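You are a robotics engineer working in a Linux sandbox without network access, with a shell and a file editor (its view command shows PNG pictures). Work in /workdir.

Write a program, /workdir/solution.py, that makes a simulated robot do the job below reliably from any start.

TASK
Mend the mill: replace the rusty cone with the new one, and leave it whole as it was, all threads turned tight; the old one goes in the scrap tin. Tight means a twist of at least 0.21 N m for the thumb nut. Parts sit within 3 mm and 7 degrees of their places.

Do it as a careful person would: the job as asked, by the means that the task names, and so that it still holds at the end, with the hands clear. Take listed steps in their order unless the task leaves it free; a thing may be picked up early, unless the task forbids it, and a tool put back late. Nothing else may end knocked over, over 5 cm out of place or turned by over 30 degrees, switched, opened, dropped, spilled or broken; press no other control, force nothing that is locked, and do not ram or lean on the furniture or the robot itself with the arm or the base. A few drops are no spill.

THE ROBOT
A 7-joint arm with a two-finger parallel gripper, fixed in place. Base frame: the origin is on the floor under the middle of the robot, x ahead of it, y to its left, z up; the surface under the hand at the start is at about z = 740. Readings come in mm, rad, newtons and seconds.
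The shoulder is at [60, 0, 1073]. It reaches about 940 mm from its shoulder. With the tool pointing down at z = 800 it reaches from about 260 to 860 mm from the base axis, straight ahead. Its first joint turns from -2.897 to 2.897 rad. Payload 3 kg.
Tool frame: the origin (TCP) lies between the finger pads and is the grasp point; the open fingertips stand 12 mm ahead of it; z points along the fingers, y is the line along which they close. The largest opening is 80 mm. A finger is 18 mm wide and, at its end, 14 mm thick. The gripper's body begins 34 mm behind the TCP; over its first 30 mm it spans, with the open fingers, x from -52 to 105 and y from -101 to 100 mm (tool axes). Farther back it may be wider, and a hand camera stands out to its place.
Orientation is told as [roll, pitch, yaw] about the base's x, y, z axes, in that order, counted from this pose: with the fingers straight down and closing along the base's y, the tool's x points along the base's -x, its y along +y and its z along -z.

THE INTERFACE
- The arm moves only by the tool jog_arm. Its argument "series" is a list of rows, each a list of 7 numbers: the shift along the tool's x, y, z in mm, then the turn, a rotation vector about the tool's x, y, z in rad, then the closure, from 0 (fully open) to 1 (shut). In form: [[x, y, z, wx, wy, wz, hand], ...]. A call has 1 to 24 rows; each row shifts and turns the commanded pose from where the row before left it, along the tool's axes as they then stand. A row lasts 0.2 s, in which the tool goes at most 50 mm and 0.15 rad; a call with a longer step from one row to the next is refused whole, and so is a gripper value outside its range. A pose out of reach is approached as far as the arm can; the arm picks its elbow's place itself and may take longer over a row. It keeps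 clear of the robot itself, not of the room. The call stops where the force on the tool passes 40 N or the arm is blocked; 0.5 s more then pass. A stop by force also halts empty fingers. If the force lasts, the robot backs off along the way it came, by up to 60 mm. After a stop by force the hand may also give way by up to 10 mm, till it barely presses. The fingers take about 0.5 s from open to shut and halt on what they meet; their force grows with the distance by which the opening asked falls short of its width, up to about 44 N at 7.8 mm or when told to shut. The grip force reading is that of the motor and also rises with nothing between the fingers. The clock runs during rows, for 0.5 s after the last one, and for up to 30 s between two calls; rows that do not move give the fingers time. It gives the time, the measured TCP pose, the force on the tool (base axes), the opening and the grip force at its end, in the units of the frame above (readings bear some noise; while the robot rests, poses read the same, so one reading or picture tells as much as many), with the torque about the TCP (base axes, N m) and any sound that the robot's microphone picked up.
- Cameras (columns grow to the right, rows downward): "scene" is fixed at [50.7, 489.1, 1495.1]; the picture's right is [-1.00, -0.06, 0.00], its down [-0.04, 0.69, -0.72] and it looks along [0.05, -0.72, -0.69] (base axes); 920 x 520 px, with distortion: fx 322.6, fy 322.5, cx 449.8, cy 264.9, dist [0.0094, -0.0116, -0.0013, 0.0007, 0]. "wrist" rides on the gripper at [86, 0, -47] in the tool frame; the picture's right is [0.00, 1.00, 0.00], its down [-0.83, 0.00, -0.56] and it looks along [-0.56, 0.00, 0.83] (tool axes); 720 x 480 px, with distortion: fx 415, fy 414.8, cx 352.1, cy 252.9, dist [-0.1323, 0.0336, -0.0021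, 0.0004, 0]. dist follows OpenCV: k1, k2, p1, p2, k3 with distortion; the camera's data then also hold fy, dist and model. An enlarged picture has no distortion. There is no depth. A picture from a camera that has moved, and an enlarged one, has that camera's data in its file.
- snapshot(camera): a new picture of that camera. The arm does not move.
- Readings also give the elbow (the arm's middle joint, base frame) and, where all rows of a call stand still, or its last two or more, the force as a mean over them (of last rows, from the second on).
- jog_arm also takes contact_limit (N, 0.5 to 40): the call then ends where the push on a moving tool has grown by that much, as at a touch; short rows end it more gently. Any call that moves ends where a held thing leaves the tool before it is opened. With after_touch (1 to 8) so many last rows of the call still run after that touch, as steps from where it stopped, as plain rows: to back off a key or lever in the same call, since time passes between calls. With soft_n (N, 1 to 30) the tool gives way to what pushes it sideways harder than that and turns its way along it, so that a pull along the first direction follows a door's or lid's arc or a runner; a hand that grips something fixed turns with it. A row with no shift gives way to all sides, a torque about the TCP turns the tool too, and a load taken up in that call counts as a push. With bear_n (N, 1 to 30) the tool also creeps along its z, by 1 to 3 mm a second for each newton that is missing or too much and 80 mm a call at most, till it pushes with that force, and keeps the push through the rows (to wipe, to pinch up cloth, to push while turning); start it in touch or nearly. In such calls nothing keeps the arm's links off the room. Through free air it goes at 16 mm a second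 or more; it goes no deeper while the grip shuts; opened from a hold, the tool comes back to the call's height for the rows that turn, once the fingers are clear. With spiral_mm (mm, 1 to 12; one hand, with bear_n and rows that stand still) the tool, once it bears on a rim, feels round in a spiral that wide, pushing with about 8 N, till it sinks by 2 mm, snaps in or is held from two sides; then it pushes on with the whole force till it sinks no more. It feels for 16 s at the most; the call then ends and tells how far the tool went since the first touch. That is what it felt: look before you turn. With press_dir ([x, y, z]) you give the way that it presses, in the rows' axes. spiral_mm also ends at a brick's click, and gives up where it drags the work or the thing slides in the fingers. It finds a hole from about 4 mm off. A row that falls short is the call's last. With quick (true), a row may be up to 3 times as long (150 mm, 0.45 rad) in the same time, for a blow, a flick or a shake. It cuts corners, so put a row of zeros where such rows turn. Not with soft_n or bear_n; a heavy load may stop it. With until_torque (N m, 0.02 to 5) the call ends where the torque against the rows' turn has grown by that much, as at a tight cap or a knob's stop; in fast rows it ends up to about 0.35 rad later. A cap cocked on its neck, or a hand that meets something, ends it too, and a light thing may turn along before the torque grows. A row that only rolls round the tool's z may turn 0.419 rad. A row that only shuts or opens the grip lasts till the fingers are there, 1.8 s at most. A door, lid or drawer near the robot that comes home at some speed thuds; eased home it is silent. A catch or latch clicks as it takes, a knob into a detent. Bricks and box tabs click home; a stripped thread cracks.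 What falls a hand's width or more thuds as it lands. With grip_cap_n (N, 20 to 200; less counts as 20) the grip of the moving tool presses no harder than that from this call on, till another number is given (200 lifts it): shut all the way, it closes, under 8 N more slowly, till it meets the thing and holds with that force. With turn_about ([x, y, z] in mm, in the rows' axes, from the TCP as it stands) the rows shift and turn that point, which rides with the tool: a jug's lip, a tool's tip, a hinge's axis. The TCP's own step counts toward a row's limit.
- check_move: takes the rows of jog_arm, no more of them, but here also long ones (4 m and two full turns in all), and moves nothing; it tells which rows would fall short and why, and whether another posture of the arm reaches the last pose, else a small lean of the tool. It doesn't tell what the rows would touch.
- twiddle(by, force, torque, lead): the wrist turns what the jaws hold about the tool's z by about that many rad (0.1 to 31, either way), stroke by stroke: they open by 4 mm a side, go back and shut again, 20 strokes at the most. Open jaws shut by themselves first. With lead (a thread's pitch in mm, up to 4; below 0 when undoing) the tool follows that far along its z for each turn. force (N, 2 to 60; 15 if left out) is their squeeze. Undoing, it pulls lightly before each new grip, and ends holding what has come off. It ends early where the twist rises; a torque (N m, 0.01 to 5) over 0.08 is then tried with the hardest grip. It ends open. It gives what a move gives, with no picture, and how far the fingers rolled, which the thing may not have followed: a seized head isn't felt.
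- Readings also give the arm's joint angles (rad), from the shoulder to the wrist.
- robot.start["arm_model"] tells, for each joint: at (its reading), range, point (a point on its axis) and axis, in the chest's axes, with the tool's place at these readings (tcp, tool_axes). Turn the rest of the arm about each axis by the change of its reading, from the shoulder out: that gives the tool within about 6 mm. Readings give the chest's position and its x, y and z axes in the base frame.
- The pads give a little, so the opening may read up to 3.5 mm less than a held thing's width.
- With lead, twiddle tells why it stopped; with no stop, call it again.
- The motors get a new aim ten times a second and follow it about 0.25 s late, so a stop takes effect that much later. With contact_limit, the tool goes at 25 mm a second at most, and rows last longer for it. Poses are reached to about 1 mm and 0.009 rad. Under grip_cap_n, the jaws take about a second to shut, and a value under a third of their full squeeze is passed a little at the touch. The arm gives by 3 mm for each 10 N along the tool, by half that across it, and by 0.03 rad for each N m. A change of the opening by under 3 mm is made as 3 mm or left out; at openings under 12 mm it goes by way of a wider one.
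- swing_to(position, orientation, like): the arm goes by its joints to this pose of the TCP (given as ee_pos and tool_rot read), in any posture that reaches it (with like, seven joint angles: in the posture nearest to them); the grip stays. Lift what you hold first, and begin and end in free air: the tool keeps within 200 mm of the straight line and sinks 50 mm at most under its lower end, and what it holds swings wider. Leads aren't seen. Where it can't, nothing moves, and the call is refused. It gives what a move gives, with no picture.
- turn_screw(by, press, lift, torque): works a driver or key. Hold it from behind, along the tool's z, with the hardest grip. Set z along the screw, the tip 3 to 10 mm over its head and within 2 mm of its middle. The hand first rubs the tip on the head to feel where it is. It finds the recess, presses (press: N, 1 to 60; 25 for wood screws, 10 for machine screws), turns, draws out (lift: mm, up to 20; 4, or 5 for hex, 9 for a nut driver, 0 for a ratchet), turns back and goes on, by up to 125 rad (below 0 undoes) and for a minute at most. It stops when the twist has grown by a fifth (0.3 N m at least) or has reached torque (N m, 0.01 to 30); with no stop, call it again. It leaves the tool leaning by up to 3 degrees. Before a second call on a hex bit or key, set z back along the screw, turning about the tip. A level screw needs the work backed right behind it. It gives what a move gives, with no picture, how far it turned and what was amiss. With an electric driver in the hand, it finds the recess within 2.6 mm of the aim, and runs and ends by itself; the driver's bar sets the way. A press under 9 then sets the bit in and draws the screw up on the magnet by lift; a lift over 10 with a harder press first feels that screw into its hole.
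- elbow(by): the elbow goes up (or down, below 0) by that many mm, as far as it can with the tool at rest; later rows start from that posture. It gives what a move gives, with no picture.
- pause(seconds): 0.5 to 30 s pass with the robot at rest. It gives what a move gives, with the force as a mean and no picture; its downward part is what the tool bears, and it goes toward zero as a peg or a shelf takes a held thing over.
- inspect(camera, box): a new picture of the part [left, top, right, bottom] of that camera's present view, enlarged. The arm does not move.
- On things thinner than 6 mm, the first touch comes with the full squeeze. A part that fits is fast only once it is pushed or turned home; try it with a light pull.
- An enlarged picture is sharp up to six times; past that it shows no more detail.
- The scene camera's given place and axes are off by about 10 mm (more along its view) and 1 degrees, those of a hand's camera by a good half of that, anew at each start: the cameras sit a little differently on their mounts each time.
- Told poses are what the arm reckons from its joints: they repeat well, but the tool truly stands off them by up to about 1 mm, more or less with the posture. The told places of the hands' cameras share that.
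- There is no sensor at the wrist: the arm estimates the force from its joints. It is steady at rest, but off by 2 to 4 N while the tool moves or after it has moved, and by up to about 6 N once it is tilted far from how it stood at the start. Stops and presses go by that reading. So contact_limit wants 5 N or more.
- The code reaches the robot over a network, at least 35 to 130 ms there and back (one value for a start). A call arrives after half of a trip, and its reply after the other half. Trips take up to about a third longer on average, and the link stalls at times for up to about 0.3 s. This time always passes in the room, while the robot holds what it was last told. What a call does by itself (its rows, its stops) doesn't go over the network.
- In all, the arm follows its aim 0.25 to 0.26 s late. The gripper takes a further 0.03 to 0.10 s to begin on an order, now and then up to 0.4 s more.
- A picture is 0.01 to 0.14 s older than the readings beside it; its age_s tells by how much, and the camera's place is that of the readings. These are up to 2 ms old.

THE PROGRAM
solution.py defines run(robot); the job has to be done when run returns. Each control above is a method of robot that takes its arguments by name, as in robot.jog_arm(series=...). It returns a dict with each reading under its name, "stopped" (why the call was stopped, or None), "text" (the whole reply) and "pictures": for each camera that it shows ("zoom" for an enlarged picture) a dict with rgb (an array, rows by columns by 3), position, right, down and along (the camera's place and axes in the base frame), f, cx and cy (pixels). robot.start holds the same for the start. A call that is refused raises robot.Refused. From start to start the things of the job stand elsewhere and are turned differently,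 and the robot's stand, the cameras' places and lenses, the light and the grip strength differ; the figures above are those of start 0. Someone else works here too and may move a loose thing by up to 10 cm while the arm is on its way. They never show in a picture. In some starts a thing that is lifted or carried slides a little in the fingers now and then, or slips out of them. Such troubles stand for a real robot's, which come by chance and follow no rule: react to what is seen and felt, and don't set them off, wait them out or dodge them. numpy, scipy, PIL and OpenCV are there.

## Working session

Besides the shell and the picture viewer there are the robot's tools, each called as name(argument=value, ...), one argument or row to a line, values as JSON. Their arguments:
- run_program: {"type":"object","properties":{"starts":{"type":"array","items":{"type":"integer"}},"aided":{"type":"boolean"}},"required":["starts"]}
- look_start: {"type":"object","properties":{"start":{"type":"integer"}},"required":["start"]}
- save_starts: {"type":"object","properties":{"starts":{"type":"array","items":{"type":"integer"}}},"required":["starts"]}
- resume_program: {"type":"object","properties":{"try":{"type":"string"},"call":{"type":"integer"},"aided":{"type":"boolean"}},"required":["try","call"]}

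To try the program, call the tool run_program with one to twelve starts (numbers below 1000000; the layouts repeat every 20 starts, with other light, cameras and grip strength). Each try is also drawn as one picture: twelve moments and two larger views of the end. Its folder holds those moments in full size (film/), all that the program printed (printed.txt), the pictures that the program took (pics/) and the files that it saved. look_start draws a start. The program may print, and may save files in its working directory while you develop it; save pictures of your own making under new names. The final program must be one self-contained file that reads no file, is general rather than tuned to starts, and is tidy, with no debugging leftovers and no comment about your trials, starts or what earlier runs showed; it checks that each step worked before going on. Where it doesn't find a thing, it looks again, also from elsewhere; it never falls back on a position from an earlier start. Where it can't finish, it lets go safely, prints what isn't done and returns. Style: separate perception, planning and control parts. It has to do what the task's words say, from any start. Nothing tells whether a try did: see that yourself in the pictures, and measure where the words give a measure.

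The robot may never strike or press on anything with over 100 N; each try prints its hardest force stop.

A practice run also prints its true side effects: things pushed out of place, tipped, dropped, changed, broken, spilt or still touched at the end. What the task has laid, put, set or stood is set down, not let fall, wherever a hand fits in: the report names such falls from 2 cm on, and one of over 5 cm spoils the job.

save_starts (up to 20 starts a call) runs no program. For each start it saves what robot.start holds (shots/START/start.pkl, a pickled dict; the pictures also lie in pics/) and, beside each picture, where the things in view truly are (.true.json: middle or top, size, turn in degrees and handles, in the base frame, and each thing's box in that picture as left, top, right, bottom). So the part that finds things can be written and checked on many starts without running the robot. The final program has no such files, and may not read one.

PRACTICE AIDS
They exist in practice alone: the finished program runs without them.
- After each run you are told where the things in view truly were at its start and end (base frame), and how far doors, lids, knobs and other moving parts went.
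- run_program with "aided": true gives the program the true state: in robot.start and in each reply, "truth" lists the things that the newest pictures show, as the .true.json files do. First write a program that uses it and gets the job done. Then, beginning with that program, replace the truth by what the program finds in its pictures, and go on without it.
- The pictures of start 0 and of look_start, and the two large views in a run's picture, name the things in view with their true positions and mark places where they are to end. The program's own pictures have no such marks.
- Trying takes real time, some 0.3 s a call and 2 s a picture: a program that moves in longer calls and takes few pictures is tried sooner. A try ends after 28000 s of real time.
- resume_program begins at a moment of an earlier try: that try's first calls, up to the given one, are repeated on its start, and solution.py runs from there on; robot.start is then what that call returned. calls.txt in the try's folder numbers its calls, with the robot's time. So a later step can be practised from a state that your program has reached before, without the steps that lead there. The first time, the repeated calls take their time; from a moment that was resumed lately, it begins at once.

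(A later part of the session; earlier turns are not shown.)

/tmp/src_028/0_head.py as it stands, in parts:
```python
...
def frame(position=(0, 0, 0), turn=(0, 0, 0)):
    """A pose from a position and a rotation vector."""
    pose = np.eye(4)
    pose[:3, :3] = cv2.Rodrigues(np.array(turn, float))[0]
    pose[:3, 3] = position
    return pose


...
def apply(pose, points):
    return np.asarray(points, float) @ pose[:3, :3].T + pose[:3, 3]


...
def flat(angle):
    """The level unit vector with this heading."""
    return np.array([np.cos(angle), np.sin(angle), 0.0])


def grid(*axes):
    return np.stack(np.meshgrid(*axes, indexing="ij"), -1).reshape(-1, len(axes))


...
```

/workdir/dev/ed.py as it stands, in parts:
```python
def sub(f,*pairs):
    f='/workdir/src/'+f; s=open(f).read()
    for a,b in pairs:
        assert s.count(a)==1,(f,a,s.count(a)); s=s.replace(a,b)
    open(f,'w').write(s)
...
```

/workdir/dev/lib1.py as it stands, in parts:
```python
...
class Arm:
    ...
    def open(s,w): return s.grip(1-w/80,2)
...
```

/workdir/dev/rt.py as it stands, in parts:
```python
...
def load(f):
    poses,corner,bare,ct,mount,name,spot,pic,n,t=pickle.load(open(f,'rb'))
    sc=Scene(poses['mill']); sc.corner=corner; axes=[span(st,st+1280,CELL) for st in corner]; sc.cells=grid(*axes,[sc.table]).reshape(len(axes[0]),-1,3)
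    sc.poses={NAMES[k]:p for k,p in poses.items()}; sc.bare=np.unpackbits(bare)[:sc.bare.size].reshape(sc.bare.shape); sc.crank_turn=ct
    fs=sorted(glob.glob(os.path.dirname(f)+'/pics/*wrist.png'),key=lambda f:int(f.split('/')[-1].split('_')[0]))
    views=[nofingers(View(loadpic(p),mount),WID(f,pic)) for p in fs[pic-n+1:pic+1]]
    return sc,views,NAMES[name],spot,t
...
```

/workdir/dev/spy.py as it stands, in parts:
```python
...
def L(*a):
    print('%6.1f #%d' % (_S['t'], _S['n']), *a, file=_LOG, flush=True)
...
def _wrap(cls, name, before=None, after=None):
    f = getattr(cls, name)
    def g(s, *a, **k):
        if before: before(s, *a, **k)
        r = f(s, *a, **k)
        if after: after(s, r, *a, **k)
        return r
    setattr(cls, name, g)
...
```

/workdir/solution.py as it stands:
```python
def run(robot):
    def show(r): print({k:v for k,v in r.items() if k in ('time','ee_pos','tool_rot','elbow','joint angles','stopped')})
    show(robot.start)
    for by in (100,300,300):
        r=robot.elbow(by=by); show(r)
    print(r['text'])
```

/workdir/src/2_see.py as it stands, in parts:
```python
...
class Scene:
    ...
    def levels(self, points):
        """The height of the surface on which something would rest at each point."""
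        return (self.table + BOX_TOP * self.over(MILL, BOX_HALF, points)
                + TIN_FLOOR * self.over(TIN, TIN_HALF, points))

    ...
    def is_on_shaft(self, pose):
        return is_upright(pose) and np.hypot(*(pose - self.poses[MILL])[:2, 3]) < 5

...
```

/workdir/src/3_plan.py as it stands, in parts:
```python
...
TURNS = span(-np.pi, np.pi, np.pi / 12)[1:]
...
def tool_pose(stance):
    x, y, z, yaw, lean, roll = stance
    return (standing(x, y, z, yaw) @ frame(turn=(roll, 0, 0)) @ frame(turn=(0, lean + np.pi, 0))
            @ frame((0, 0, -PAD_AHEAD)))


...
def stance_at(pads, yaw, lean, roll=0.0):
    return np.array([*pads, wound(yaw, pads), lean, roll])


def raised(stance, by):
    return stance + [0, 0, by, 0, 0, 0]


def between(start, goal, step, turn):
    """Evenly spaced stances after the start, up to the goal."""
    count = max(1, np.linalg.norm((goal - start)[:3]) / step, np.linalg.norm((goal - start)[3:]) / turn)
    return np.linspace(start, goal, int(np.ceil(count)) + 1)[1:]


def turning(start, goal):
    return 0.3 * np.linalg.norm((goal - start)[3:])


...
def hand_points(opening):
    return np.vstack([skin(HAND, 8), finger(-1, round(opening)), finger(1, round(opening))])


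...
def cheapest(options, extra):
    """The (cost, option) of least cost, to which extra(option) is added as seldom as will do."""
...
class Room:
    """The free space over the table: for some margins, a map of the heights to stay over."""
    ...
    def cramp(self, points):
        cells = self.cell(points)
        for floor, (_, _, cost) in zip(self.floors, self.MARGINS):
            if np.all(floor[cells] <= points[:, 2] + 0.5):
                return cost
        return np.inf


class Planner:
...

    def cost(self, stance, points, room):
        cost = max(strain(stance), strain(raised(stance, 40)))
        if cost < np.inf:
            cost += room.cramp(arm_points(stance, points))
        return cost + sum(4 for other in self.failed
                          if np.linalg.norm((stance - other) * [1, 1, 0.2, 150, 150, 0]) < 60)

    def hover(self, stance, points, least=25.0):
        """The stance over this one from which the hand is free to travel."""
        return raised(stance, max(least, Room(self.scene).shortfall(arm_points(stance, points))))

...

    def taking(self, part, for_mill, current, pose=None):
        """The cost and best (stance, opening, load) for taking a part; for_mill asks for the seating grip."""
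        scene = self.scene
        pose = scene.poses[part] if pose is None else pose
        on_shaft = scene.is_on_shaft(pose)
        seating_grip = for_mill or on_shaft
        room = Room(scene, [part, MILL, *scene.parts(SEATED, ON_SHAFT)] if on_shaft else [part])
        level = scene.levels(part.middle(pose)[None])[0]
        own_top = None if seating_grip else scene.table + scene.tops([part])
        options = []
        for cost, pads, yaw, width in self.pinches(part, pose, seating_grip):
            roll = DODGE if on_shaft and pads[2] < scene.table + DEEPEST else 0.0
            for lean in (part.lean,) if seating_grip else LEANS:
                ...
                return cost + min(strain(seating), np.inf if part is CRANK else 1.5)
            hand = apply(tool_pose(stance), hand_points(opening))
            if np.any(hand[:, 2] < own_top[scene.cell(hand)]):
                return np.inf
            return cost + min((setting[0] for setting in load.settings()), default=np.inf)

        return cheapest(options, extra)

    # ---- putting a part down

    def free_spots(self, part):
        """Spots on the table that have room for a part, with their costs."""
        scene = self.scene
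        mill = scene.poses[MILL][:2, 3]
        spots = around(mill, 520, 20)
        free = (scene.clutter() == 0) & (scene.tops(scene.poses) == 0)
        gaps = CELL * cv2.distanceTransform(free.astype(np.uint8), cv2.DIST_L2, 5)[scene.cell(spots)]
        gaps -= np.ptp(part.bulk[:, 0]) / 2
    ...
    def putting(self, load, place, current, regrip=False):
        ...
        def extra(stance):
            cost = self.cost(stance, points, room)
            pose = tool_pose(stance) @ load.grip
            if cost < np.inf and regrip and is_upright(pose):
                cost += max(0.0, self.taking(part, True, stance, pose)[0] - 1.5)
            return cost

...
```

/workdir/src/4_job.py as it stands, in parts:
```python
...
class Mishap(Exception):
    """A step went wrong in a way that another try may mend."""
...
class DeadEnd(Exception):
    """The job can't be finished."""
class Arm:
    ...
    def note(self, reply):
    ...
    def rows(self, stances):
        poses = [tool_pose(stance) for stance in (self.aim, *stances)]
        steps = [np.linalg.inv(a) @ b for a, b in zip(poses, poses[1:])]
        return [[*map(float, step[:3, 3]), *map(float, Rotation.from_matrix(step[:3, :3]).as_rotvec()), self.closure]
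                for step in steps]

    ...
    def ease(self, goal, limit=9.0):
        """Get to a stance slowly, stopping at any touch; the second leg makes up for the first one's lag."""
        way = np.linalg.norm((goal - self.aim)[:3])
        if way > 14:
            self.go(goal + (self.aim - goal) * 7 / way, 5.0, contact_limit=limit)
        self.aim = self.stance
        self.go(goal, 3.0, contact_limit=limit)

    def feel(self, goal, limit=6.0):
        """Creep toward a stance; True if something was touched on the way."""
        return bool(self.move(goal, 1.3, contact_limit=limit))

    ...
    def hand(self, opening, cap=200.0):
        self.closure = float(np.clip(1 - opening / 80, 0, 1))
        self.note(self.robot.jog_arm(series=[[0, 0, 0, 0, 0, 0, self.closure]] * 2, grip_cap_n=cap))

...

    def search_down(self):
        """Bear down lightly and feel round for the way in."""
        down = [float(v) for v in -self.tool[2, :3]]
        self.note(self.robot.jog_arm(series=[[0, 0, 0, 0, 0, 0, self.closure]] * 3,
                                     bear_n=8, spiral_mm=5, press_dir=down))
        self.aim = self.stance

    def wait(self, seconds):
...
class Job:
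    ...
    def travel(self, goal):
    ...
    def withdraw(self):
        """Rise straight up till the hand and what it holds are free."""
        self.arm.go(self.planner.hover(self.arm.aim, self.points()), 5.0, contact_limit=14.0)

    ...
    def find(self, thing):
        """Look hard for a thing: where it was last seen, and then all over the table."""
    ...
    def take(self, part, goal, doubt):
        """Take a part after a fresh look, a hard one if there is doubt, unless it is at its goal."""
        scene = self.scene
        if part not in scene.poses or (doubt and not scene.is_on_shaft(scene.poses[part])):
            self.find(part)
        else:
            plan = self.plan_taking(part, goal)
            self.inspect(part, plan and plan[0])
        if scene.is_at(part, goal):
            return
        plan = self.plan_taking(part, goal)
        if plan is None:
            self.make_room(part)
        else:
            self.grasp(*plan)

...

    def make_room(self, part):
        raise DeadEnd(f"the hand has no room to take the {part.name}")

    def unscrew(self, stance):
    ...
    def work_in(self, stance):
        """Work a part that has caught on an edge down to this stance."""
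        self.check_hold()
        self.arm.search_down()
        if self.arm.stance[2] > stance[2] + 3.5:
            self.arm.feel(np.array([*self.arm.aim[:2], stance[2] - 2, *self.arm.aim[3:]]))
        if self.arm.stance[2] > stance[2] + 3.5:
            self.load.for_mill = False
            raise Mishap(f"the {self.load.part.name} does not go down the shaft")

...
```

```bash
cd /workdir; sed -n 300,571p src/2_see.py; cat dev/spy.py dev/drop.py dev/mk.sh dev/sum.sh
```

```text
    offsets = grid(span(-radius, radius, step), span(-radius, radius, step))
    return np.asarray(centre)[:2] + offsets[np.hypot(*offsets.T) <= radius]


class Scene:
    """What is known of the table: the poses of the things, and where its top has been seen bare."""

    def __init__(self, mill):
        self.table = mill[2, 3]
        self.poses = {MILL: mill}
        self.crank_turn = 0.0
        self.crank_lead = 0.08     # the crank is put on this far ahead, as tightening the nut drags it back
        for part in reversed(STACK):
            self.poses[part] = self.seat(part)
        self.corner = mill[:2, 3] - 640
        axes = [span(start, start + 1280, CELL) for start in self.corner]
        self.cells = grid(*axes, [self.table]).reshape(len(axes[0]), -1, 3)
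        self.bare = np.zeros(self.cells.shape[:2], np.uint8)

    # ---- where things are

    def body(self, thing):
        return apply(self.poses[thing], thing.bulk)

    def middle(self, thing):
        return thing.middle(self.poses[thing])

    def over(self, thing, half, points):
        """Which points lie over the square of this half width in the middle of a thing."""
        if thing not in self.poses:
            return np.zeros(len(points), bool)
        pose = self.poses[thing]
        return np.abs((points[:, :2] - pose[:2, 3]) @ pose[:2, :2]).max(1) < half

    def levels(self, points):
        """The height of the surface on which something would rest at each point."""
        return (self.table + BOX_TOP * self.over(MILL, BOX_HALF, points)
                + TIN_FLOOR * self.over(TIN, TIN_HALF, points))

    def seat(self, part):
        """The pose that a part is to have on the mill."""
        nut_on = NUT in self.poses and self.is_on_shaft(self.poses[NUT])
        turn = self.crank_turn + (0 if nut_on else self.crank_lead)
        return self.poses[MILL] @ standing(0, 0, part.seat, turn if part is CRANK else 0)

    def crank_error(self):
        return wrap(heading(self.poses[CRANK][:, 0]) - heading(self.seat(CRANK)[:, 0]))

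    def is_on_shaft(self, pose):
        return is_upright(pose) and np.hypot(*(pose - self.poses[MILL])[:2, 3]) < 5

    def is_shaft_spot(self, thing, spot):
        return isinstance(thing, Part) and self.is_on_shaft(frame(spot))

    def spot_of(self, thing):
        """The point to look at for a thing: its middle, or the shaft where it is on that."""
        middle, pose = self.middle(thing), self.poses[thing]
        return np.array([*pose[:2, 3], middle[2]]) if self.is_on_shaft(pose) else middle

    def place_of(self, part):
        pose, middle = self.poses[part], self.middle(part)[None]
        if self.is_on_shaft(pose):
            askew = part is CRANK and abs(self.crank_error()) > CRANK_PLAY
            return SEATED if abs(pose[2, 3] - self.table - part.seat) < SEAT_PLAY and not askew else ON_SHAFT
        if self.over(MILL, BOX_HALF, middle)[0]:
            return ON_BOX
        return IN_TIN if self.over(TIN, TIN_HALF, middle)[0] else ON_TABLE

    def parts(self, *places):
        return [thing for thing in self.poses if isinstance(thing, Part) and self.place_of(thing) in places]

    def stands(self, part):
        """Whether a part stands flat on its foot, not propped up and not on another."""
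        pose = self.poses[part]
        return pose[2, 2] > 0.999 and abs(pose[2, 3] - self.levels(self.middle(part)[None])[0]) < SEAT_PLAY

    def is_at(self, part, place):
        return part in self.parts(place) and (place != ON_TABLE or self.stands(part))

    def riders(self, thing):
        """The parts that go along when this thing is moved."""
        return self.parts(*{MILL: (SEATED, ON_SHAFT, ON_BOX), TIN: (IN_TIN,)}.get(thing, ()))

    def put(self, thing, pose):
        """Note a new sighting. Pictures can't tell how a round or square thing is turned, so keep that."""
        before = self.poses.get(thing)
        if before is not None and is_upright(pose) and is_upright(before):
            turn = heading(pose[:, 0]) - heading(before[:, 0])
            pose = pose @ frame(turn=(0, 0, (wrap(turn, thing.period) if thing.period else 0) - turn))
            for rider in self.riders(thing):
                self.poses[rider] = pose @ np.linalg.inv(before) @ self.poses[rider]
        self.poses[thing] = pose

    # ---- the map of the table

    def cell(self, points):
        index = ((points[:, :2] - self.corner) / CELL).round().astype(int)
        return tuple(np.clip(index, 0, len(self.bare) - 1).T)

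    def add_to_map(self, view):
        view = view.without(*(self.body(thing) for thing in self.poses))
        wood = cv2.erode(view.tinted(WOOD), np.ones((3, 3)))
        self.bare |= sample(wood, view.pixels(self.cells)) > 0.99

    def tops(self, things):
        """A map of the heights of these things over the table."""
        heights = np.zeros(self.bare.shape, np.float32)
        for thing in things:
            points = self.body(thing)
            np.maximum.at(heights, self.cell(points), points[:, 2] - self.table)
        return cv2.morphologyEx(heights, cv2.MORPH_CLOSE, np.ones((3, 3)))

    def clear_map_under(self, thing):
        self.bare |= cv2.dilate((self.tops([thing]) > 0).astype(np.uint8), disc(7))

    def clutter(self):
        """A map of how high unknown things may be: low near bare table, rising away from it."""
        bare = cv2.morphologyEx(self.bare, cv2.MORPH_CLOSE, np.ones((3, 3)))
        _, labels, stats, _ = cv2.connectedComponentsWithStats(cv2.erode(bare, disc(6)), connectivity=4)
        main = labels == 1 + np.argmax([*stats[1:, cv2.CC_STAT_AREA], 0])
        bare &= cv2.dilate(main.astype(np.uint8), disc(12))
        inward = CELL * cv2.distanceTransform(1 - bare, cv2.DIST_L2, 5)
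        return np.where(bare, 0, np.clip(1.4 * inward, 28, 270)).astype(np.float32)

    # ---- finding things in pictures

    def looks(self, thing):
        return mill_with(self.parts(SEATED)) if thing is MILL else thing

    def alone(self, view, thing, spot):
        """A picture less the parts that could hide a thing at a spot, or be mistaken for it."""
        if self.is_shaft_spot(thing, spot):
            others = [part for part in self.parts(SEATED, ON_SHAFT) if part.seat > thing.seat]
        else:
            others = set(self.parts(*PLACES)) - {thing, *self.riders(thing)}
        return view.without(*map(self.body, others))

    def spots(self, thing, centre, radius, step):
        """Points of the surfaces near a centre on which a thing may rest."""
        points = around(centre, radius, step)
        points = points[self.clutter()[self.cell(points)] < 75]
        levels = self.levels(points) if isinstance(thing, Part) else np.full(len(points), self.table)
        return np.column_stack([points, levels])

    def sight(self, view, thing, centre, radius):
        """Poses in which a picture shows a thing upright near a point, the likeliest first."""
        step = np.clip(np.ptp(thing.bulk, axis=0).max() / 14, 2, 6)
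        view = view.without(*(self.body(other) for other in self.poses if other not in (thing, MILL)))
        return search(view, thing, self.spots(thing, centre, radius, step), step)

    def locate(self, views, thing):
        """Note where several pictures agree that a thing stands upright on the table."""
        sightings = [(evidence(view, thing, pose), index, pose) for index, view in enumerate(views)
                     for pose in self.sight(view, thing, self.middle(MILL), 480)]
        best = 0.0
        for weight, index, pose in sightings:
            seconds = {other: second for second, other, near in sightings
                       if other != index and np.linalg.norm((near - pose)[:3, 3]) < 6}
            if seconds and weight + sum(seconds.values()) > best:
                best, self.poses[thing] = weight + sum(seconds.values()), pose

    def without_parts(self, view):
        return view.without(*map(self.body, self.parts(*PLACES)), margin=7)

    def changes(self, view, before, thing):
        """Points where a thing may lie that an earlier picture from the same place doesn't show."""
        views = self.without_parts(view), before
        pixels = [each.pixels(self.cells) for each in views]
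        seen = np.all([sample(each.clear, at) > 0.99 for each, at in zip(views, pixels)], 0)
        now, then = (unshaded(sample(each.lab, at)) for each, at in zip(views, pixels))
        change = np.min([np.linalg.norm(now - np.roll(then, shift, (0, 1)), axis=2)
                         for shift in grid((-1, 0, 1), (-1, 0, 1))], 0)
        changed = cv2.morphologyEx(np.uint8(seen & (change > 7)), cv2.MORPH_CLOSE, disc(6))
        count, labels = cv2.connectedComponents(cv2.morphologyEx(changed, cv2.MORPH_OPEN, disc(3)))
        eye, half = view.pose[:3, 3], np.ptp(thing.bulk, axis=0).min() / 2
        found = []
        for blob in (labels == label for label in range(1, count)):
            ray = self.cells[blob].mean(0) - eye
            low, high = (eye + ray * (1 + (level + half) / ray[2]) for level in (0, BOX_TOP))
            point = high if self.over(MILL, BOX_HALF, high[None])[0] else low
            if blob.sum() * CELL ** 2 > 120 and self.clutter()[self.cell(point[None])][0] < 75:
                found.append((change[blob].sum(), point))
        return [point for _, point in sorted(found, key=lambda entry: -entry[0])]

    def shaft_guesses(self, view, part):
        """Poses on the shaft that suit a picture: the crank may point anywhere and sag, the others may be stuck."""
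        seat = self.seat(part)
        if part is not CRANK:
            lifts = span(4, min(SHAFT_TOP - part.seat, 36), 1)[:, None] * UP
            return [seat, sweep(view, part.solids, seat, lifts, 1)[0]]
        starts = [seat @ frame(turn=(0, 0, yaw)) @ frame(turn=(0, sag, 0))
                  for yaw in span(0, 2 * np.pi, 0.07) for sag in (0, 0.12)]
        return [max((sweep(view, CRANK.solids, start, np.zeros((1, 3)), 3) for start in starts),
                    key=lambda found: found[1])[0]]

    def fit(self, view, thing, pose):
        """The pose near this one that suits a picture best."""
        if not isinstance(thing, Part):
            return settle(view, self.looks(thing), pose, (8, 6, 4, 2, 2))
        if not self.is_on_shaft(pose):
            return settle(view, thing, pose)
        if thing is CRANK:
            return refine([view], CRANK.solids, pose, SPIN + ((0, 0, 0, *0.1 * pose[:3, 1]),), (10, 8, 6, 4, 2, 2))
        return refine([view], thing.solids, pose, RISE, (3, 2, 2))

    def verdict(self, views, thing, pose, odds=1.0):
        """What several pictures make of a pose: its weight, the share of outline confirmed, and the pose fitted."""
        fits = [self.fit(view, thing, pose) for view in views]
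        shares, weights = np.array([marks(view, self.looks(thing), fit) for view, fit in zip(views, fits)]).T
        middles = np.array([thing.middle(fit) for fit in fits])
        strays = np.linalg.norm(middles - np.median(middles, 0), axis=1)
        return odds * np.sum(weights * np.exp(-(strays / 3) ** 2)), np.median(shares), central(thing, fits)

    def recognise(self, views, thing, spot):
        """Note the pose of a thing near a spot that pictures from several sides agree on; False if none."""
        views = [self.alone(view, thing, spot) for view in views]

        def best(verdicts, least):
            good = [(weight, share, pose) for weight, share, pose in verdicts if weight > 0 and share > least]
            return sorted(good, key=lambda verdict: verdict[0])[-1:]

        if self.is_shaft_spot(thing, spot):
            home = self.seat(thing)[2, 3] + SEAT_PLAY
            found = best((self.verdict(views, thing, pose, 1.0 if pose[2, 3] < home else 0.6)
                          for view in views for pose in self.shaft_guesses(view, thing)), 0.9 * thing.least)
        else:
            size = np.ptp(thing.bulk, axis=0).max()
            step = np.clip(size / 22, 2, 6)
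            spots = self.spots(thing, spot, 20 + size / 3, step)
            found = best((self.verdict(views, thing, pose) for view in views
                          for pose in guesses(view, self.looks(thing), spots, step, count=2)), 0.9 * thing.least)
            if isinstance(thing, Part) and not best(found, 1.7 * thing.least):
                loose = (self.verdict(views, thing, pose, 0.7) for pose in loose_guesses(views, thing, spots, step)
                         if apply(pose, thing.bulk)[:, 2].min() > self.table - 4)
                found = best(found + best(loose, 1.15 * thing.least), 0.0)
        for _, _, pose in found:
            self.put(thing, pose)
        return bool(found)

    def confirm(self, view, thing):
        """Bring a thing's pose up to date from a close picture; False unless it is about as expected."""
        spot, looks, before = self.spot_of(thing), self.looks(thing), self.poses[thing]
        view = self.alone(view, thing, spot)
        starts = [before]
        if not self.is_shaft_spot(thing, spot):
            shifts = np.pad(around((0, 0), 8, 1.5), ((0, 0), (0, 1)))
            starts.append(sweep(view, looks.shape(before), before, shifts, 1.5)[0])
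        pose = max((self.fit(view, thing, start) for start in starts), key=lambda fit: evidence(view, looks, fit))
        if evidence(view, looks, pose) == 0 or abs(pose[2, 3] - before[2, 3]) > SEAT_PLAY:
            return False
        self.put(thing, pose)
        return True


def central(thing, poses):
    """That one of some poses which lies nearest to the others."""
    points = np.array([apply(pose, thing.bulk[::20]) for pose in poses])
    return poses[np.argmin(np.linalg.norm(points[:, None] - points, axis=3).sum((1, 2)))]


def unshaded(lab):
    """An image of colour and of local contrast, in which soft shadows hardly show."""
    light = lab[..., :1] + 16
    contrast = np.log(light[..., 0]) - cv2.GaussianBlur(np.log(light[..., 0]), (0, 0), 4)
    return np.dstack([70 * lab[..., 1:] / light, 50 * contrast])


def disc(radius):
    size = 2 * int(round(radius / CELL)) + 1
    return cv2.getStructuringElement(cv2.MORPH_ELLIPSE, (size, size))




# ---------------- dev wrapper ----------------
import time as _time, traceback as _tb, json as _json, pickle as _pk
np.set_printoptions(precision=1, suppress=True, linewidth=200)
_LOG = open('log.txt', 'w'); _TR = {}; _S = {'t': 0, 'n': 0, 'pic': 0, 'job': None}
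_NAMES = {'thumb nut': 'thumb nut', 'crank': 'mill crank', 'hopper': 'seed hopper', 'lid': 'hopper lid', 'feed worm': 'feed worm', 'housing': 'mill housing',
          'grinding ring': 'grinding ring', 'new cone': 'cone', 'rusty cone': 'rusty cone', 'scrap tin': 'scrap tin'}
_MID = {'thumb nut': (0, 0, 9), 'crank': (31, 0, 17), 'hopper': (0, 0, 28), 'lid': (0, 0, 12), 'feed worm': (0, 0, 27.5), 'housing': (0, 0, 26),
        'grinding ring': (0, 0, 13), 'new cone': (0, 0, 12), 'rusty cone': (0, 0, 12), 'scrap tin': (0, 0, 4)}
def L(*a):
    print('%6.1f #%d' % (_S['t'], _S['n']), *a, file=_LOG, flush=True)
def _err(th, pose):
    t = _TR.get(_NAMES.get(th.name))
    if t is None: return ''
    return 'err %s tilt %s/%.0f yaw %s/%.0f%s' % (apply(pose, _MID[th.name]) - t['centre'], t.get('tilt'), np.degrees(np.arccos(min(1, pose[2, 2]))), t.get('yaw'), np.degrees(heading(pose[:, 0])), '' if t['n'] >= _S['n'] - 1 else ' OLD')
class _Proxy:
    def __init__(s, r): s._r = r; s.start = r.start; s.Refused = r.Refused
    def __getattr__(s, name):
        f = getattr(s._r, name)
        def call(**kw):
            if _S['n'] > _S.get('limit', 1100): raise KeyboardInterrupt('call limit')
            rep = f(**kw); _S['n'] += 1; _S['t'] = rep.get('time', _S['t'])
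            for t in rep.get('truth', []):
                if 'centre' in t: _TR[t['name']] = dict(t, n=_S['n'])
            if name == 'snapshot': _S['pic'] += 1
            elif name == 'check_move':
                if 'would fall short' in rep: L('   check_move', str(rep['would fall short'])[:300])
            else:
                o = {k: v for k, v in kw.items() if k != 'series'}
                L('     .', name, len(kw.get('series', [])), o or '', rep['ee_pos'], rep['tool_rot'], 'F', rep['wrist_force'], 'w', rep['width'], 'g', rep['gripper_force'], (rep['stopped'] or '')[:140], rep.get('fingers rolled', ''), rep.get('heard', ''))
            return rep
        return call
def _wrap(cls, name, before=None, after=None):
    f = getattr(cls, name)
    def g(s, *a, **k):
        if before: before(s, *a, **k)
        r = f(s, *a, **k)
        if after: after(s, r, *a, **k)
        return r
    setattr(cls, name, g)
for _n in ('take', 'set_down', 'seat', 'find', 'bring', 'work_in', 'recover', 'screw_on', 'unscrew', 'review'):
    _wrap(Job, _n, lambda s, *a, _n=_n, **k: L('==', _n, *[getattr(x, 'name', x) for x in a]))
def _conf(s, r, view, th):
    p = s.poses.get(th); look = mill_with(s.parts(SEATED)) if th is MILL else th
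    L('  confirm', th.name, r, 'pic', _S['pic'], *(() if p is None else (p[:3, 3], 'sup %.2f' % support(s.alone(view, th, s.spot_of(th)), look.shape(p), p)[0], s.place_of(th) if isinstance(th, Part) else '%.1f' % np.degrees(heading(p[:, 0])), _err(th, p))))
_wrap(Scene, 'confirm', after=_conf)
def _rec(s, r, views, th, spot):
    p = s.poses.get(th) if r else None; t = _TR.get(_NAMES.get(th.name))
    L('  recognise', th.name, r, 'pics', _S['pic'] - len(views) + 1, len(views), 'spot', spot, *(('true', t['centre'], t['tilt'], t['yaw']) if t else ()), *(() if p is None else ('sup', np.array([100 * marks(s.alone(v, th, spot), s.looks(th), s.fit(v, th, p))[0] for v in views]).round(), s.place_of(th) if isinstance(th, Part) else '', _err(th, p))))
    _pk.dump(({t.name: p for t, p in _S['poses'].items()}, s.corner, np.packbits(s.bare), s.crank_turn, _S['job'].mount, th.name, spot, _S['pic'], len(views), t), open('rec%d.pkl' % _S['pic'], 'wb'))
_wrap(Scene, 'recognise', lambda s, *a: _S.update(poses=dict(s.poses)), _rec)
def _chg(s, r, view, before, th):
    t = _TR.get(_NAMES.get(th.name)); k = [b for _, b in _S['job'].references].index(before)
    L('  changes', th.name, 'pic', _S['pic'], 'ref', k + 1, [tuple(int(v) for v in p) for p in r[:4]], 'true', t and t['centre'])
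    _pk.dump(({t.name: p for t, p in s.poses.items()}, s.corner, np.packbits(s.bare), s.crank_turn, _S['job'].mount, th.name, k + 1, _S['pic'], t), open('chg%d.pkl' % _S['pic'], 'wb'))
_wrap(Scene, 'changes', after=_chg)
_hp = held_pose
def held_pose(view, part, tool, grip):
    r = _hp(view, part, tool, grip)
    L('  held', part.name, 'pic', _S['pic'], 'NONE' if r is None else 'moved %s sup %.2f %s' % ((r - grip)[:3, 3], support(view, part.solids, tool @ r)[0], _err(part, tool @ r)), '| nominal', _err(part, tool @ _S['job'].grip).split('tilt')[0])
    return r
def _dump(s, *a, **k):
    sc = s.scene; _pk.dump(({t.name: p for t, p in sc.poses.items()}, sc.corner, np.packbits(sc.bare), sc.crank_turn, s.mount), open('state%d.pkl' % _S['n'], 'wb'))
_wrap(Job, 'bring', _dump)
_wrap(Job, '__init__', lambda s, r: _S.update(job=s))
_wrap(Job, 'lower', after=lambda s, r, st: L('  lower', s.part.name, '%.1f' % r))
_wrap(Job, 'review', after=lambda s, r: L('  crank error %.1f' % np.degrees(s.scene.crank_error())))
_print = print
def print(*a, **k):
    _print(*a, **k)
    if 'file' not in k: L('PRINT', *a)
_RESUME = None
def _load(s):
    f, step, n = _RESUME; _S['n'] = n
    poses, corner, bare, ct, mount = _pk.loads(f); names = {t.name: t for t in (*STACK, NEW_CONE, TIN, MILL)}
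    sc = Scene(poses['mill']); sc.corner = corner; axes = [span(st, st + 1280, CELL) for st in corner]; sc.cells = grid(*axes, [sc.table]).reshape(len(axes[0]), -1, 3)
    sc.poses = {names[k]: p for k, p in poses.items()}; sc.bare = np.unpackbits(bare)[:sc.bare.size].reshape(sc.bare.shape); sc.crank_turn = ct
    s.scene = sc; s.planner = Planner(sc); s.mount[:] = mount; s.home = set(sc.parts(SEATED)) - {CRANK}
_run = run
def run(robot):
    t0 = _time.process_time()
    if _RESUME:
        Job.survey = _load
    try: _run(_Proxy(robot))
    except (Exception, KeyboardInterrupt) as e:
        L(_tb.format_exc()); _print('CRASH', repr(e)[:200], _tb.format_exc().split('\n')[-4])
    L('cpu', _time.process_time() - t0)

# ---- dev: let go of parts in mid-carry, to practise finding them
import os as _os
_RNG = np.random.default_rng(int.from_bytes(_os.urandom(4), 'little'))
_DROPS = {'n': 0, 'which': set(_RNG.choice(np.arange(1, 17), 3, replace=False).tolist())}
_S['limit'] = 900
_travel = Job.travel
def _bring_count(s, *a): _DROPS['n'] += 1
_wrap(Job, 'bring', _bring_count)
def travel(s, goal):
    if s.part and _DROPS['n'] in _DROPS['which']:
        corners = s.planner.route(s.arm.aim, goal, s.points(), level=True)
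        if corners is not None and s.arm.can_follow(corners):
            _DROPS['which'].discard(_DROPS['n'])
            ends = [s.arm.aim, *corners]; lens = np.array([np.linalg.norm((b - a)[:3]) for a, b in zip(ends, ends[1:])]); d = _RNG.uniform(0.1, 0.9) * lens.sum()
            for a, b, l in zip(ends, ends[1:], lens):
                if d < l: s.arm.move(a + (b - a) * d / l); break
                if l > 1: s.arm.move(b)
                d -= l
            L('DROP', s.part.name, s.arm.stance[:3]); s.arm.hand(min(s.arm.width + 9, 80)); raise Mishap('dropped')
    _travel(s, goal)
Job.travel = travel
#!/bin/bash
# mk.sh [extra files]: build solution.py from the pieces
cd /workdir; python3 - "$@" <<'P'
import sys,glob
s='\n\n\n'.join(open(f).read().strip('\n') for f in sorted(glob.glob('src/[0-9]*.py')))+'\n'
open('solution.py','w').write(s+''.join(open(f).read() for f in sys.argv[1:]))
P
python3 -m py_compile solution.py
#!/bin/bash
# sum.sh RUN : the notable lines of each try
for d in /workdir/runs/$1_*; do echo "--- $(basename $d)"; grep -E 'PRINT|== (find|work_in)|crank error|Error|cpu|False|check_move' $d/log.txt | cut -c1-${2:-170} | head -${3:-14}; done
```

```bash
cd /workdir; cat dev/mc.py dev/ed.py dev/P.py; cat dev/ev.sh dev/mv.sh; ls runs | tail -5
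```

```text
# Monte Carlo: how often is there no grip for a dropped part?
from P import *
from multiprocessing import Pool
import collections
def case(a):
    f,seed=a; rng=np.random.default_rng(seed); sc,_=state(f); pl=Planner(sc)
    parked=[p for p in sc.parts(ON_TABLE)]
    part=parked[rng.integers(len(parked))]; home=sc.middle(part); del sc.poses[part]; mill=sc.poses[MILL][:3,3]
    room=Room(sc); h=np.maximum(sc.clutter(),sc.tops(sc.poses))
    for _ in range(200):
        u=np.clip(rng.uniform(-0.3,1.5),0,1); p=mill+(home-mill)*u+np.r_[rng.normal(0,35,2),0]; p[2]=sc.levels(p[None])[0]
        tilt=0.0 if rng.random()<0.5 else part.tilts[rng.integers(len(part.tilts))]
        pose=part.resting(tilt,rng.uniform(0,6.28),p); b=apply(pose,part.bulk)
        if np.all(h[sc.cell(b)]+sc.table<=b[:,2]+1) and (p[2]==sc.table or sc.over(MILL,BOX_HALF-6,p[None])[0] or sc.over(TIN,TIN_HALF,p[None])[0]): break
    else: return None
    sc.poses[part]=pose; cur=stance_at((560,200,1050),0.5,0); t0=time.process_time()
    c,o=pl.taking(part,False,cur); dt=time.process_time()-t0
    res='ok' if o else 'none'
    if not o:
        for q in sorted(sc.parts(ON_TABLE),key=lambda q:np.linalg.norm(sc.middle(q)-p))[1:4]:
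            keep=sc.poses.pop(q); o2=pl.taking(part,False,cur)[1]; sc.poses[q]=keep
            if o2 and pl.taking(q,False,cur)[1]: res='neighbour'; break
        if hasattr(pl,'dragging'):
            d=pl.dragging(part,cur)
            if d is None: res+=' nodrag'
            else:
                sc.poses[part]=frame(d[1][:3]-d[0][:3])@pose; res+=' drag-ok' if pl.taking(part,False,cur)[1] else ' drag-no'
    return res,part.name,round(np.degrees(tilt)),sc.place_of(part),(p-mill).round(),dt,f.split('/')[-2],seed
if __name__=='__main__':
    fs=[]
    for d in glob.glob('/workdir/runs/028_*'):
        s=sorted(glob.glob(d+'/state*.pkl'),key=lambda f:int(f.split('state')[-1][:-4])); fs+=s[2:12]
    fs.sort(); N=int(sys.argv[1]); rng=np.random.default_rng(0)
    with Pool(2) as P_: R=[r for r in P_.map(case,[(fs[rng.integers(len(fs))],i) for i in range(N)]) if r]
    print(collections.Counter(r[0] for r in R),'time',np.percentile([r[5] for r in R],[50,90,100]))
    for r in R:
        if r[0]!='ok': print(*r[:5],*r[6:])
def sub(f,*pairs):
    f='/workdir/src/'+f; s=open(f).read()
    for a,b in pairs:
        assert s.count(a)==1,(f,a,s.count(a)); s=s.replace(a,b)
    open(f,'w').write(s)
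def swap(f,start,end,new):
    f='/workdir/src/'+f; s=open(f).read(); assert s.count(start)==1,(start,s.count(start)); i=s.index(start); j=s.index(end,i+1) if end else len(s)
    open(f,'w').write(s[:i]+new+s[j:])
import sys,glob,json,time,os
os.environ['OPENBLAS_NUM_THREADS']='1'
sys.path.insert(0,'/workdir/dev')
for f in sorted(glob.glob('/workdir/src/[0-9]*.py')): exec(compile(open(f).read(),f,'exec'))
np.set_printoptions(precision=2,suppress=True,linewidth=200)
def loadpic(f):
    d=json.load(open(f[:-4]+'.json')); d['rgb']=cv2.imread(f)[:,:,::-1].copy(); return d
def runpics(d): return [loadpic(f) for f in sorted(glob.glob(d+'/pics/*wrist.png'),key=lambda f:int(f.split('/')[-1].split('_')[0]))]
def draw(view,bodies,z=2,crop=None,size=None):
    im=cv2.resize(view.rgb,None,fx=z,fy=z,interpolation=cv2.INTER_CUBIC); allp=[]
    im[cv2.resize(view.clear,None,fx=z,fy=z)<0.5]//=2
    for solids,pose in bodies:
        _,px,n=image_edges(view,solids,np.linalg.inv(view.pose)@pose,4.0); allp.append(px)
        for p in px: cv2.circle(im,tuple(((p+0.5)*z*8-4).round().astype(int)),7,(0,255,255),-1,cv2.LINE_AA,3)
    if crop is not None:
        p=allp[0]; c=(p.min(0)+p.max(0))/2*z; h=int((np.ptp(p,axis=0).max()/2+crop)*z)
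        im=cv2.getRectSubPix(im,(2*h,2*h),tuple(map(float,c)))
    return cv2.resize(im,size,interpolation=cv2.INTER_AREA) if size else im
def show(ims,cols,out='/workdir/v/a.png'):
    ims=list(ims)
    while len(ims)%cols: ims.append(ims[0]*0)
    cv2.imwrite(out,np.vstack([np.hstack(ims[i:i+cols]) for i in range(0,len(ims),cols)])[:,:,::-1])
NOM=np.eye(4); NOM[:3,:3]=Rotation.from_matrix(np.array([[0,1,0],[-0.827,0,-0.5625],[-0.5625,0,0.827]]).T).as_matrix(); NOM[:3,3]=(85.8,0,-47.3)
def nofingers(v,w=80,margin=6):
    t=v.told@np.linalg.inv(NOM); return v.without(*(apply(t,finger(sd,w)) for sd in(-1,1)),margin=margin)
import pickle
def state(f):
    poses,corner,bare,ct,mount=pickle.load(open(f,'rb')); names={t.name:t for t in (*STACK,NEW_CONE,TIN,MILL)}
    sc=Scene(poses['mill']); sc.corner=corner; axes=[span(st,st+1280,CELL) for st in corner]; sc.cells=grid(*axes,[sc.table]).reshape(len(axes[0]),-1,3)
    sc.poses={names[k]:p for k,p in poses.items()}; sc.bare=np.unpackbits(bare)[:sc.bare.size].reshape(sc.bare.shape); sc.crank_turn=ct; return sc,mount
#!/bin/bash
# ev.sh RUN FROMCALL TOCALL [pattern] : compact events
grep -v '     \. ' /workdir/runs/$1*/log.txt | awk -v a=$2 -v b=$3 '{n=substr($2,2)+0} n>=a && n<=b' | grep -E "${4:-.}" | cut -c8- | sed 's/  */ /g; s/ on the table//; s/recognise/R/; s/pics //; s/confirm/C/; s/thumb //g; s/Trying again: //; s/\[ /[/g; s/ yaw [^ ]*$//; s/spot \[[^]]*\] //' | cut -c1-${W:-150}
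#!/bin/bash
# mv.sh RUN FROMCALL TOCALL : moves
awk -v a=$2 -v b=$3 '{n=substr($2,2)+0} n>=a && n<=b' /workdir/runs/$1*/log.txt | cut -c8- | sed "s/  */ /g; s/ \. jog_arm//; s/{'contact_limit': \([0-9]*\).0}/L\1/; s/{'grip_cap_n': \([0-9]*\).0}/G\1/; s/, /,/g; s/stopped in row/row/; s/the force on the tool changed.*/TOUCH/; s/'press_dir[^]]*\]//" | cut -c1-${W:-170}
028_start17
028_start18
028_start19
029_start14
030_start14
```

```bash
cd /workdir; cat > /tmp/e.py <<'E'
import sys; sys.path.insert(0,'/workdir/dev')
from ed import *
sub('3_plan.py',
('''    def cost(self, stance, points, room):
''','''    def supposing(self, part, pose):
        """A planner for the scene as it would be with a part at this pose."""
        planner = copy(self)
        planner.scene = copy(self.scene)
        planner.scene.poses = {**self.scene.poses, part: pose}
        return planner

    def cost(self, stance, points, room):
'''),
('''    def taking(self, part, for_mill, current, pose=None):''','''    def taking(self, part, for_mill, current):'''),
('''        scene = self.scene
        pose = scene.poses[part] if pose is None else pose
        on_shaft''','''        scene, pose = self.scene, self.scene.poses[part]
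        on_shaft'''),
('''self.taking(part, True, stance, pose)[0]''','''self.supposing(part, pose).taking(part, True, stance)[0]'''),
('''    # ---- putting a part down
''','''    def dragging(self, part, current):
        """The stances between which the shut fingers can drag a part by its top into the open, or None."""
        scene, pose = self.scene, self.scene.poses[part]
        room, points = Room(scene, [part]), hand_points(0)
        body, middle = scene.body(part), scene.middle(part)
        crest = body[np.argmin(np.linalg.norm(body - middle - 60 * UP, axis=1))]
        starts = [stance_at(crest - apply(tool_pose((0, 0, 0, yaw, lean, 0)), (0, 0, 12)) + 9 * np.sin(lean) * UP,
                            yaw, lean) for yaw, lean in grid(TURNS, (0, LEAN / 2, LEAN))]
        starts = [(self.cost(start, points, room) + start[4] + turning(current, start), start) for start in starts]
        options = []
        for way, turn in grid((25, 50, 80), TURNS[::3]):
            shift = way * flat(turn)
            if (np.ptp(scene.levels(np.array([middle, middle + shift + 12 * flat(turn)]))) == 0
                    and all(room.cramp(body + share * shift + 5 * UP) < np.inf for share in (0.6, 1))):
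                step = np.pad(shift, (0, 3))
                cost, start = cheapest(starts, lambda stance: self.cost(stance + step, points, room))
                if start is not None:
                    options.append((cost + way / 50, (start, start + step)))
        return cheapest(options, lambda ends: self.supposing(part, frame((ends[1] - ends[0])[:3]) @ pose)
                        .taking(part, False, current)[0])[1]

    # ---- putting a part down
'''))
sub('4_job.py',
('''    def search_down(self):
        """Bear down lightly and feel round for the way in."""
        down = [float(v) for v in -self.tool[2, :3]]
        self.note(self.robot.jog_arm(series=[[0, 0, 0, 0, 0, 0, self.closure]] * 3,
                                     bear_n=8, spiral_mm=5, press_dir=down))
        self.aim = self.stance
''','''    def bear_down(self, stances, **options):
        """Pass through some stances while pressing lightly down."""
        down = [float(v) for v in -self.tool[2, :3]]
        self.note(self.robot.jog_arm(series=self.rows(stances), bear_n=8, press_dir=down, **options))
        self.aim = self.stance
'''),
('''        self.arm.search_down()
''','''        self.arm.bear_down([self.arm.aim] * 3, spiral_mm=5)
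'''),
('''            self.make_room(part)''','''            self.drag_out(part)'''),
('''    def make_room(self, part):
        raise DeadEnd(f"the hand has no room to take the {part.name}")
''','''    def drag_out(self, part):
        """Drag a part that the fingers can't get round into the open, and see where it has ended."""
        arm = self.arm
        plan = None if self.scene.is_on_shaft(self.scene.poses[part]) else self.planner.dragging(part, arm.aim)
        if plan is None:
            raise Mishap(f"the hand has no room to take the {part.name}")
        start, end = plan
        arm.hand(0)
        self.travel(self.planner.hover(start, self.points()))
        arm.ease(raised(start, 9))
        if arm.feel(raised(start, -9)):
            arm.bear_down([arm.aim] * 3 + list(between(arm.aim, arm.aim + end - start, 5.0, 1.0)))
            self.scene.poses[part] = frame((*(arm.stance - start)[:2], 0)) @ self.scene.poses[part]
        self.withdraw()
        arm.hand(80)
        self.find(part)
'''))
E
python3 /tmp/e.py; python3 - <<'E'
s=open('/workdir/dev/spy.py').read()
i=s.index('_hp = held_pose'); j=s.index('def _dump')
s=s[:i]+s[j:]
s=s.replace("s.part.name, '%.1f' % r","s.load.part.name, '%.1f' % r")
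s=s.replace("'unscrew', 'review')","'unscrew', 'review', 'drag_out')")
s=s.replace("rep.get('heard', ''))","rep.get('heard', ''), 'q3 %.1f elb %.0f' % (rep['joint angles'][2], rep['elbow'][2]))")
s=s.replace("_print = print\n","_wrap(Job, 'grasp', lambda s, st, op, ld: L('  grasp', ld.part.name, 'mill' if ld.for_mill else 'any', st[:3], np.degrees(st[3:]), op))\n_wrap(Arm, 'unwind', lambda s: L('== unwind'))\n_print = print\n")
open('/workdir/dev/spy.py','w').write(s)
s=open('/workdir/dev/drop.py').read()
s=s.replace("if s.part and","if s.load and").replace("s.part.name","s.load.part.name")
open('/workdir/dev/drop.py','w').write(s)
s=open('/workdir/dev/mc.py').read()
i=s.index("        for q in sorted"); j=s.index("        if hasattr")
s=s[:i]+s[j:]
s=s.replace("d=pl.dragging(part,cur)","t1=time.process_time(); d=pl.dragging(part,cur); dt=time.process_time()-t1")
open('/workdir/dev/mc.py','w').write(s)
E
cd dev; timeout 560 python3 mc.py 500
```

```text
Counter({'ok': 477, 'none drag-ok': 18, 'none nodrag': 5}) time [ 0.38  2.73 16.39]
none drag-ok crank 90 on the table [  19. -185.    0.] 028_start18 33
none nodrag new cone 0 on the box [44. 32. 48.] 028_start15 38
none nodrag new cone 121 on the box [-47.  54.  48.] 028_start13 117
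none drag-ok crank -90 on the table [-126.  -37.    0.] 028_start16 153
none drag-ok crank -90 on the table [-46. 186.   0.] 028_start14 198
none drag-ok new cone 90 on the table [  10. -128.    0.] 028_start19 207
none nodrag thumb nut 90 on the box [-14. -53.  48.] 028_start16 221
none drag-ok crank 90 on the table [-134.  -19.    0.] 028_start15 222
none drag-ok lid 141 on the table [  44. -111.    0.] 028_start10 266
none drag-ok thumb nut 90 on the table [-39.  86.   0.] 028_start18 298
none drag-ok crank 0 on the box [37. 24. 48.] 028_start11 304
none drag-ok new cone 121 on the table [   9. -156.    0.] 028_start10 316
none nodrag new cone 0 on the box [51. 14. 48.] 028_start18 317
none drag-ok thumb nut 0 on the table [-119.  -17.    0.] 028_start14 322
none drag-ok lid 141 on the table [-145.  -16.    0.] 028_start12 338
none drag-ok crank -90 on the table [-103.  -40.    0.] 028_start13 350
none drag-ok thumb nut 180 on the table [96. 36.  0.] 028_start16 353
none drag-ok new cone 121 on the table [114.  40.   0.] 028_start12 365
none drag-ok new cone 90 on the table [101. -48.   0.] 028_start17 382
none drag-ok lid 90 on the table [ 35. -94.   0.] 028_start10 387
none nodrag thumb nut 0 on the table [95. 25.  0.] 028_start15 465
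none drag-ok thumb nut 90 on the table [-18. 117.   0.] 028_start15 478
none drag-ok new cone 121 on the table [  -9. -163.    0.] 028_start19 496
```

```bash
cd /workdir; grep -n "def drag_out\|def dragging\|def supposing\|def bear_down" src/*.py; dev/mk.sh dev/spy.py; wc -l solution.py
```

```text
src/3_plan.py:176:    def supposing(self, part, pose):
src/3_plan.py:286:    def dragging(self, part, current):
src/4_job.py:117:    def bear_down(self, stances, **options):
src/4_job.py:374:    def drag_out(self, part):
1938 solution.py
```

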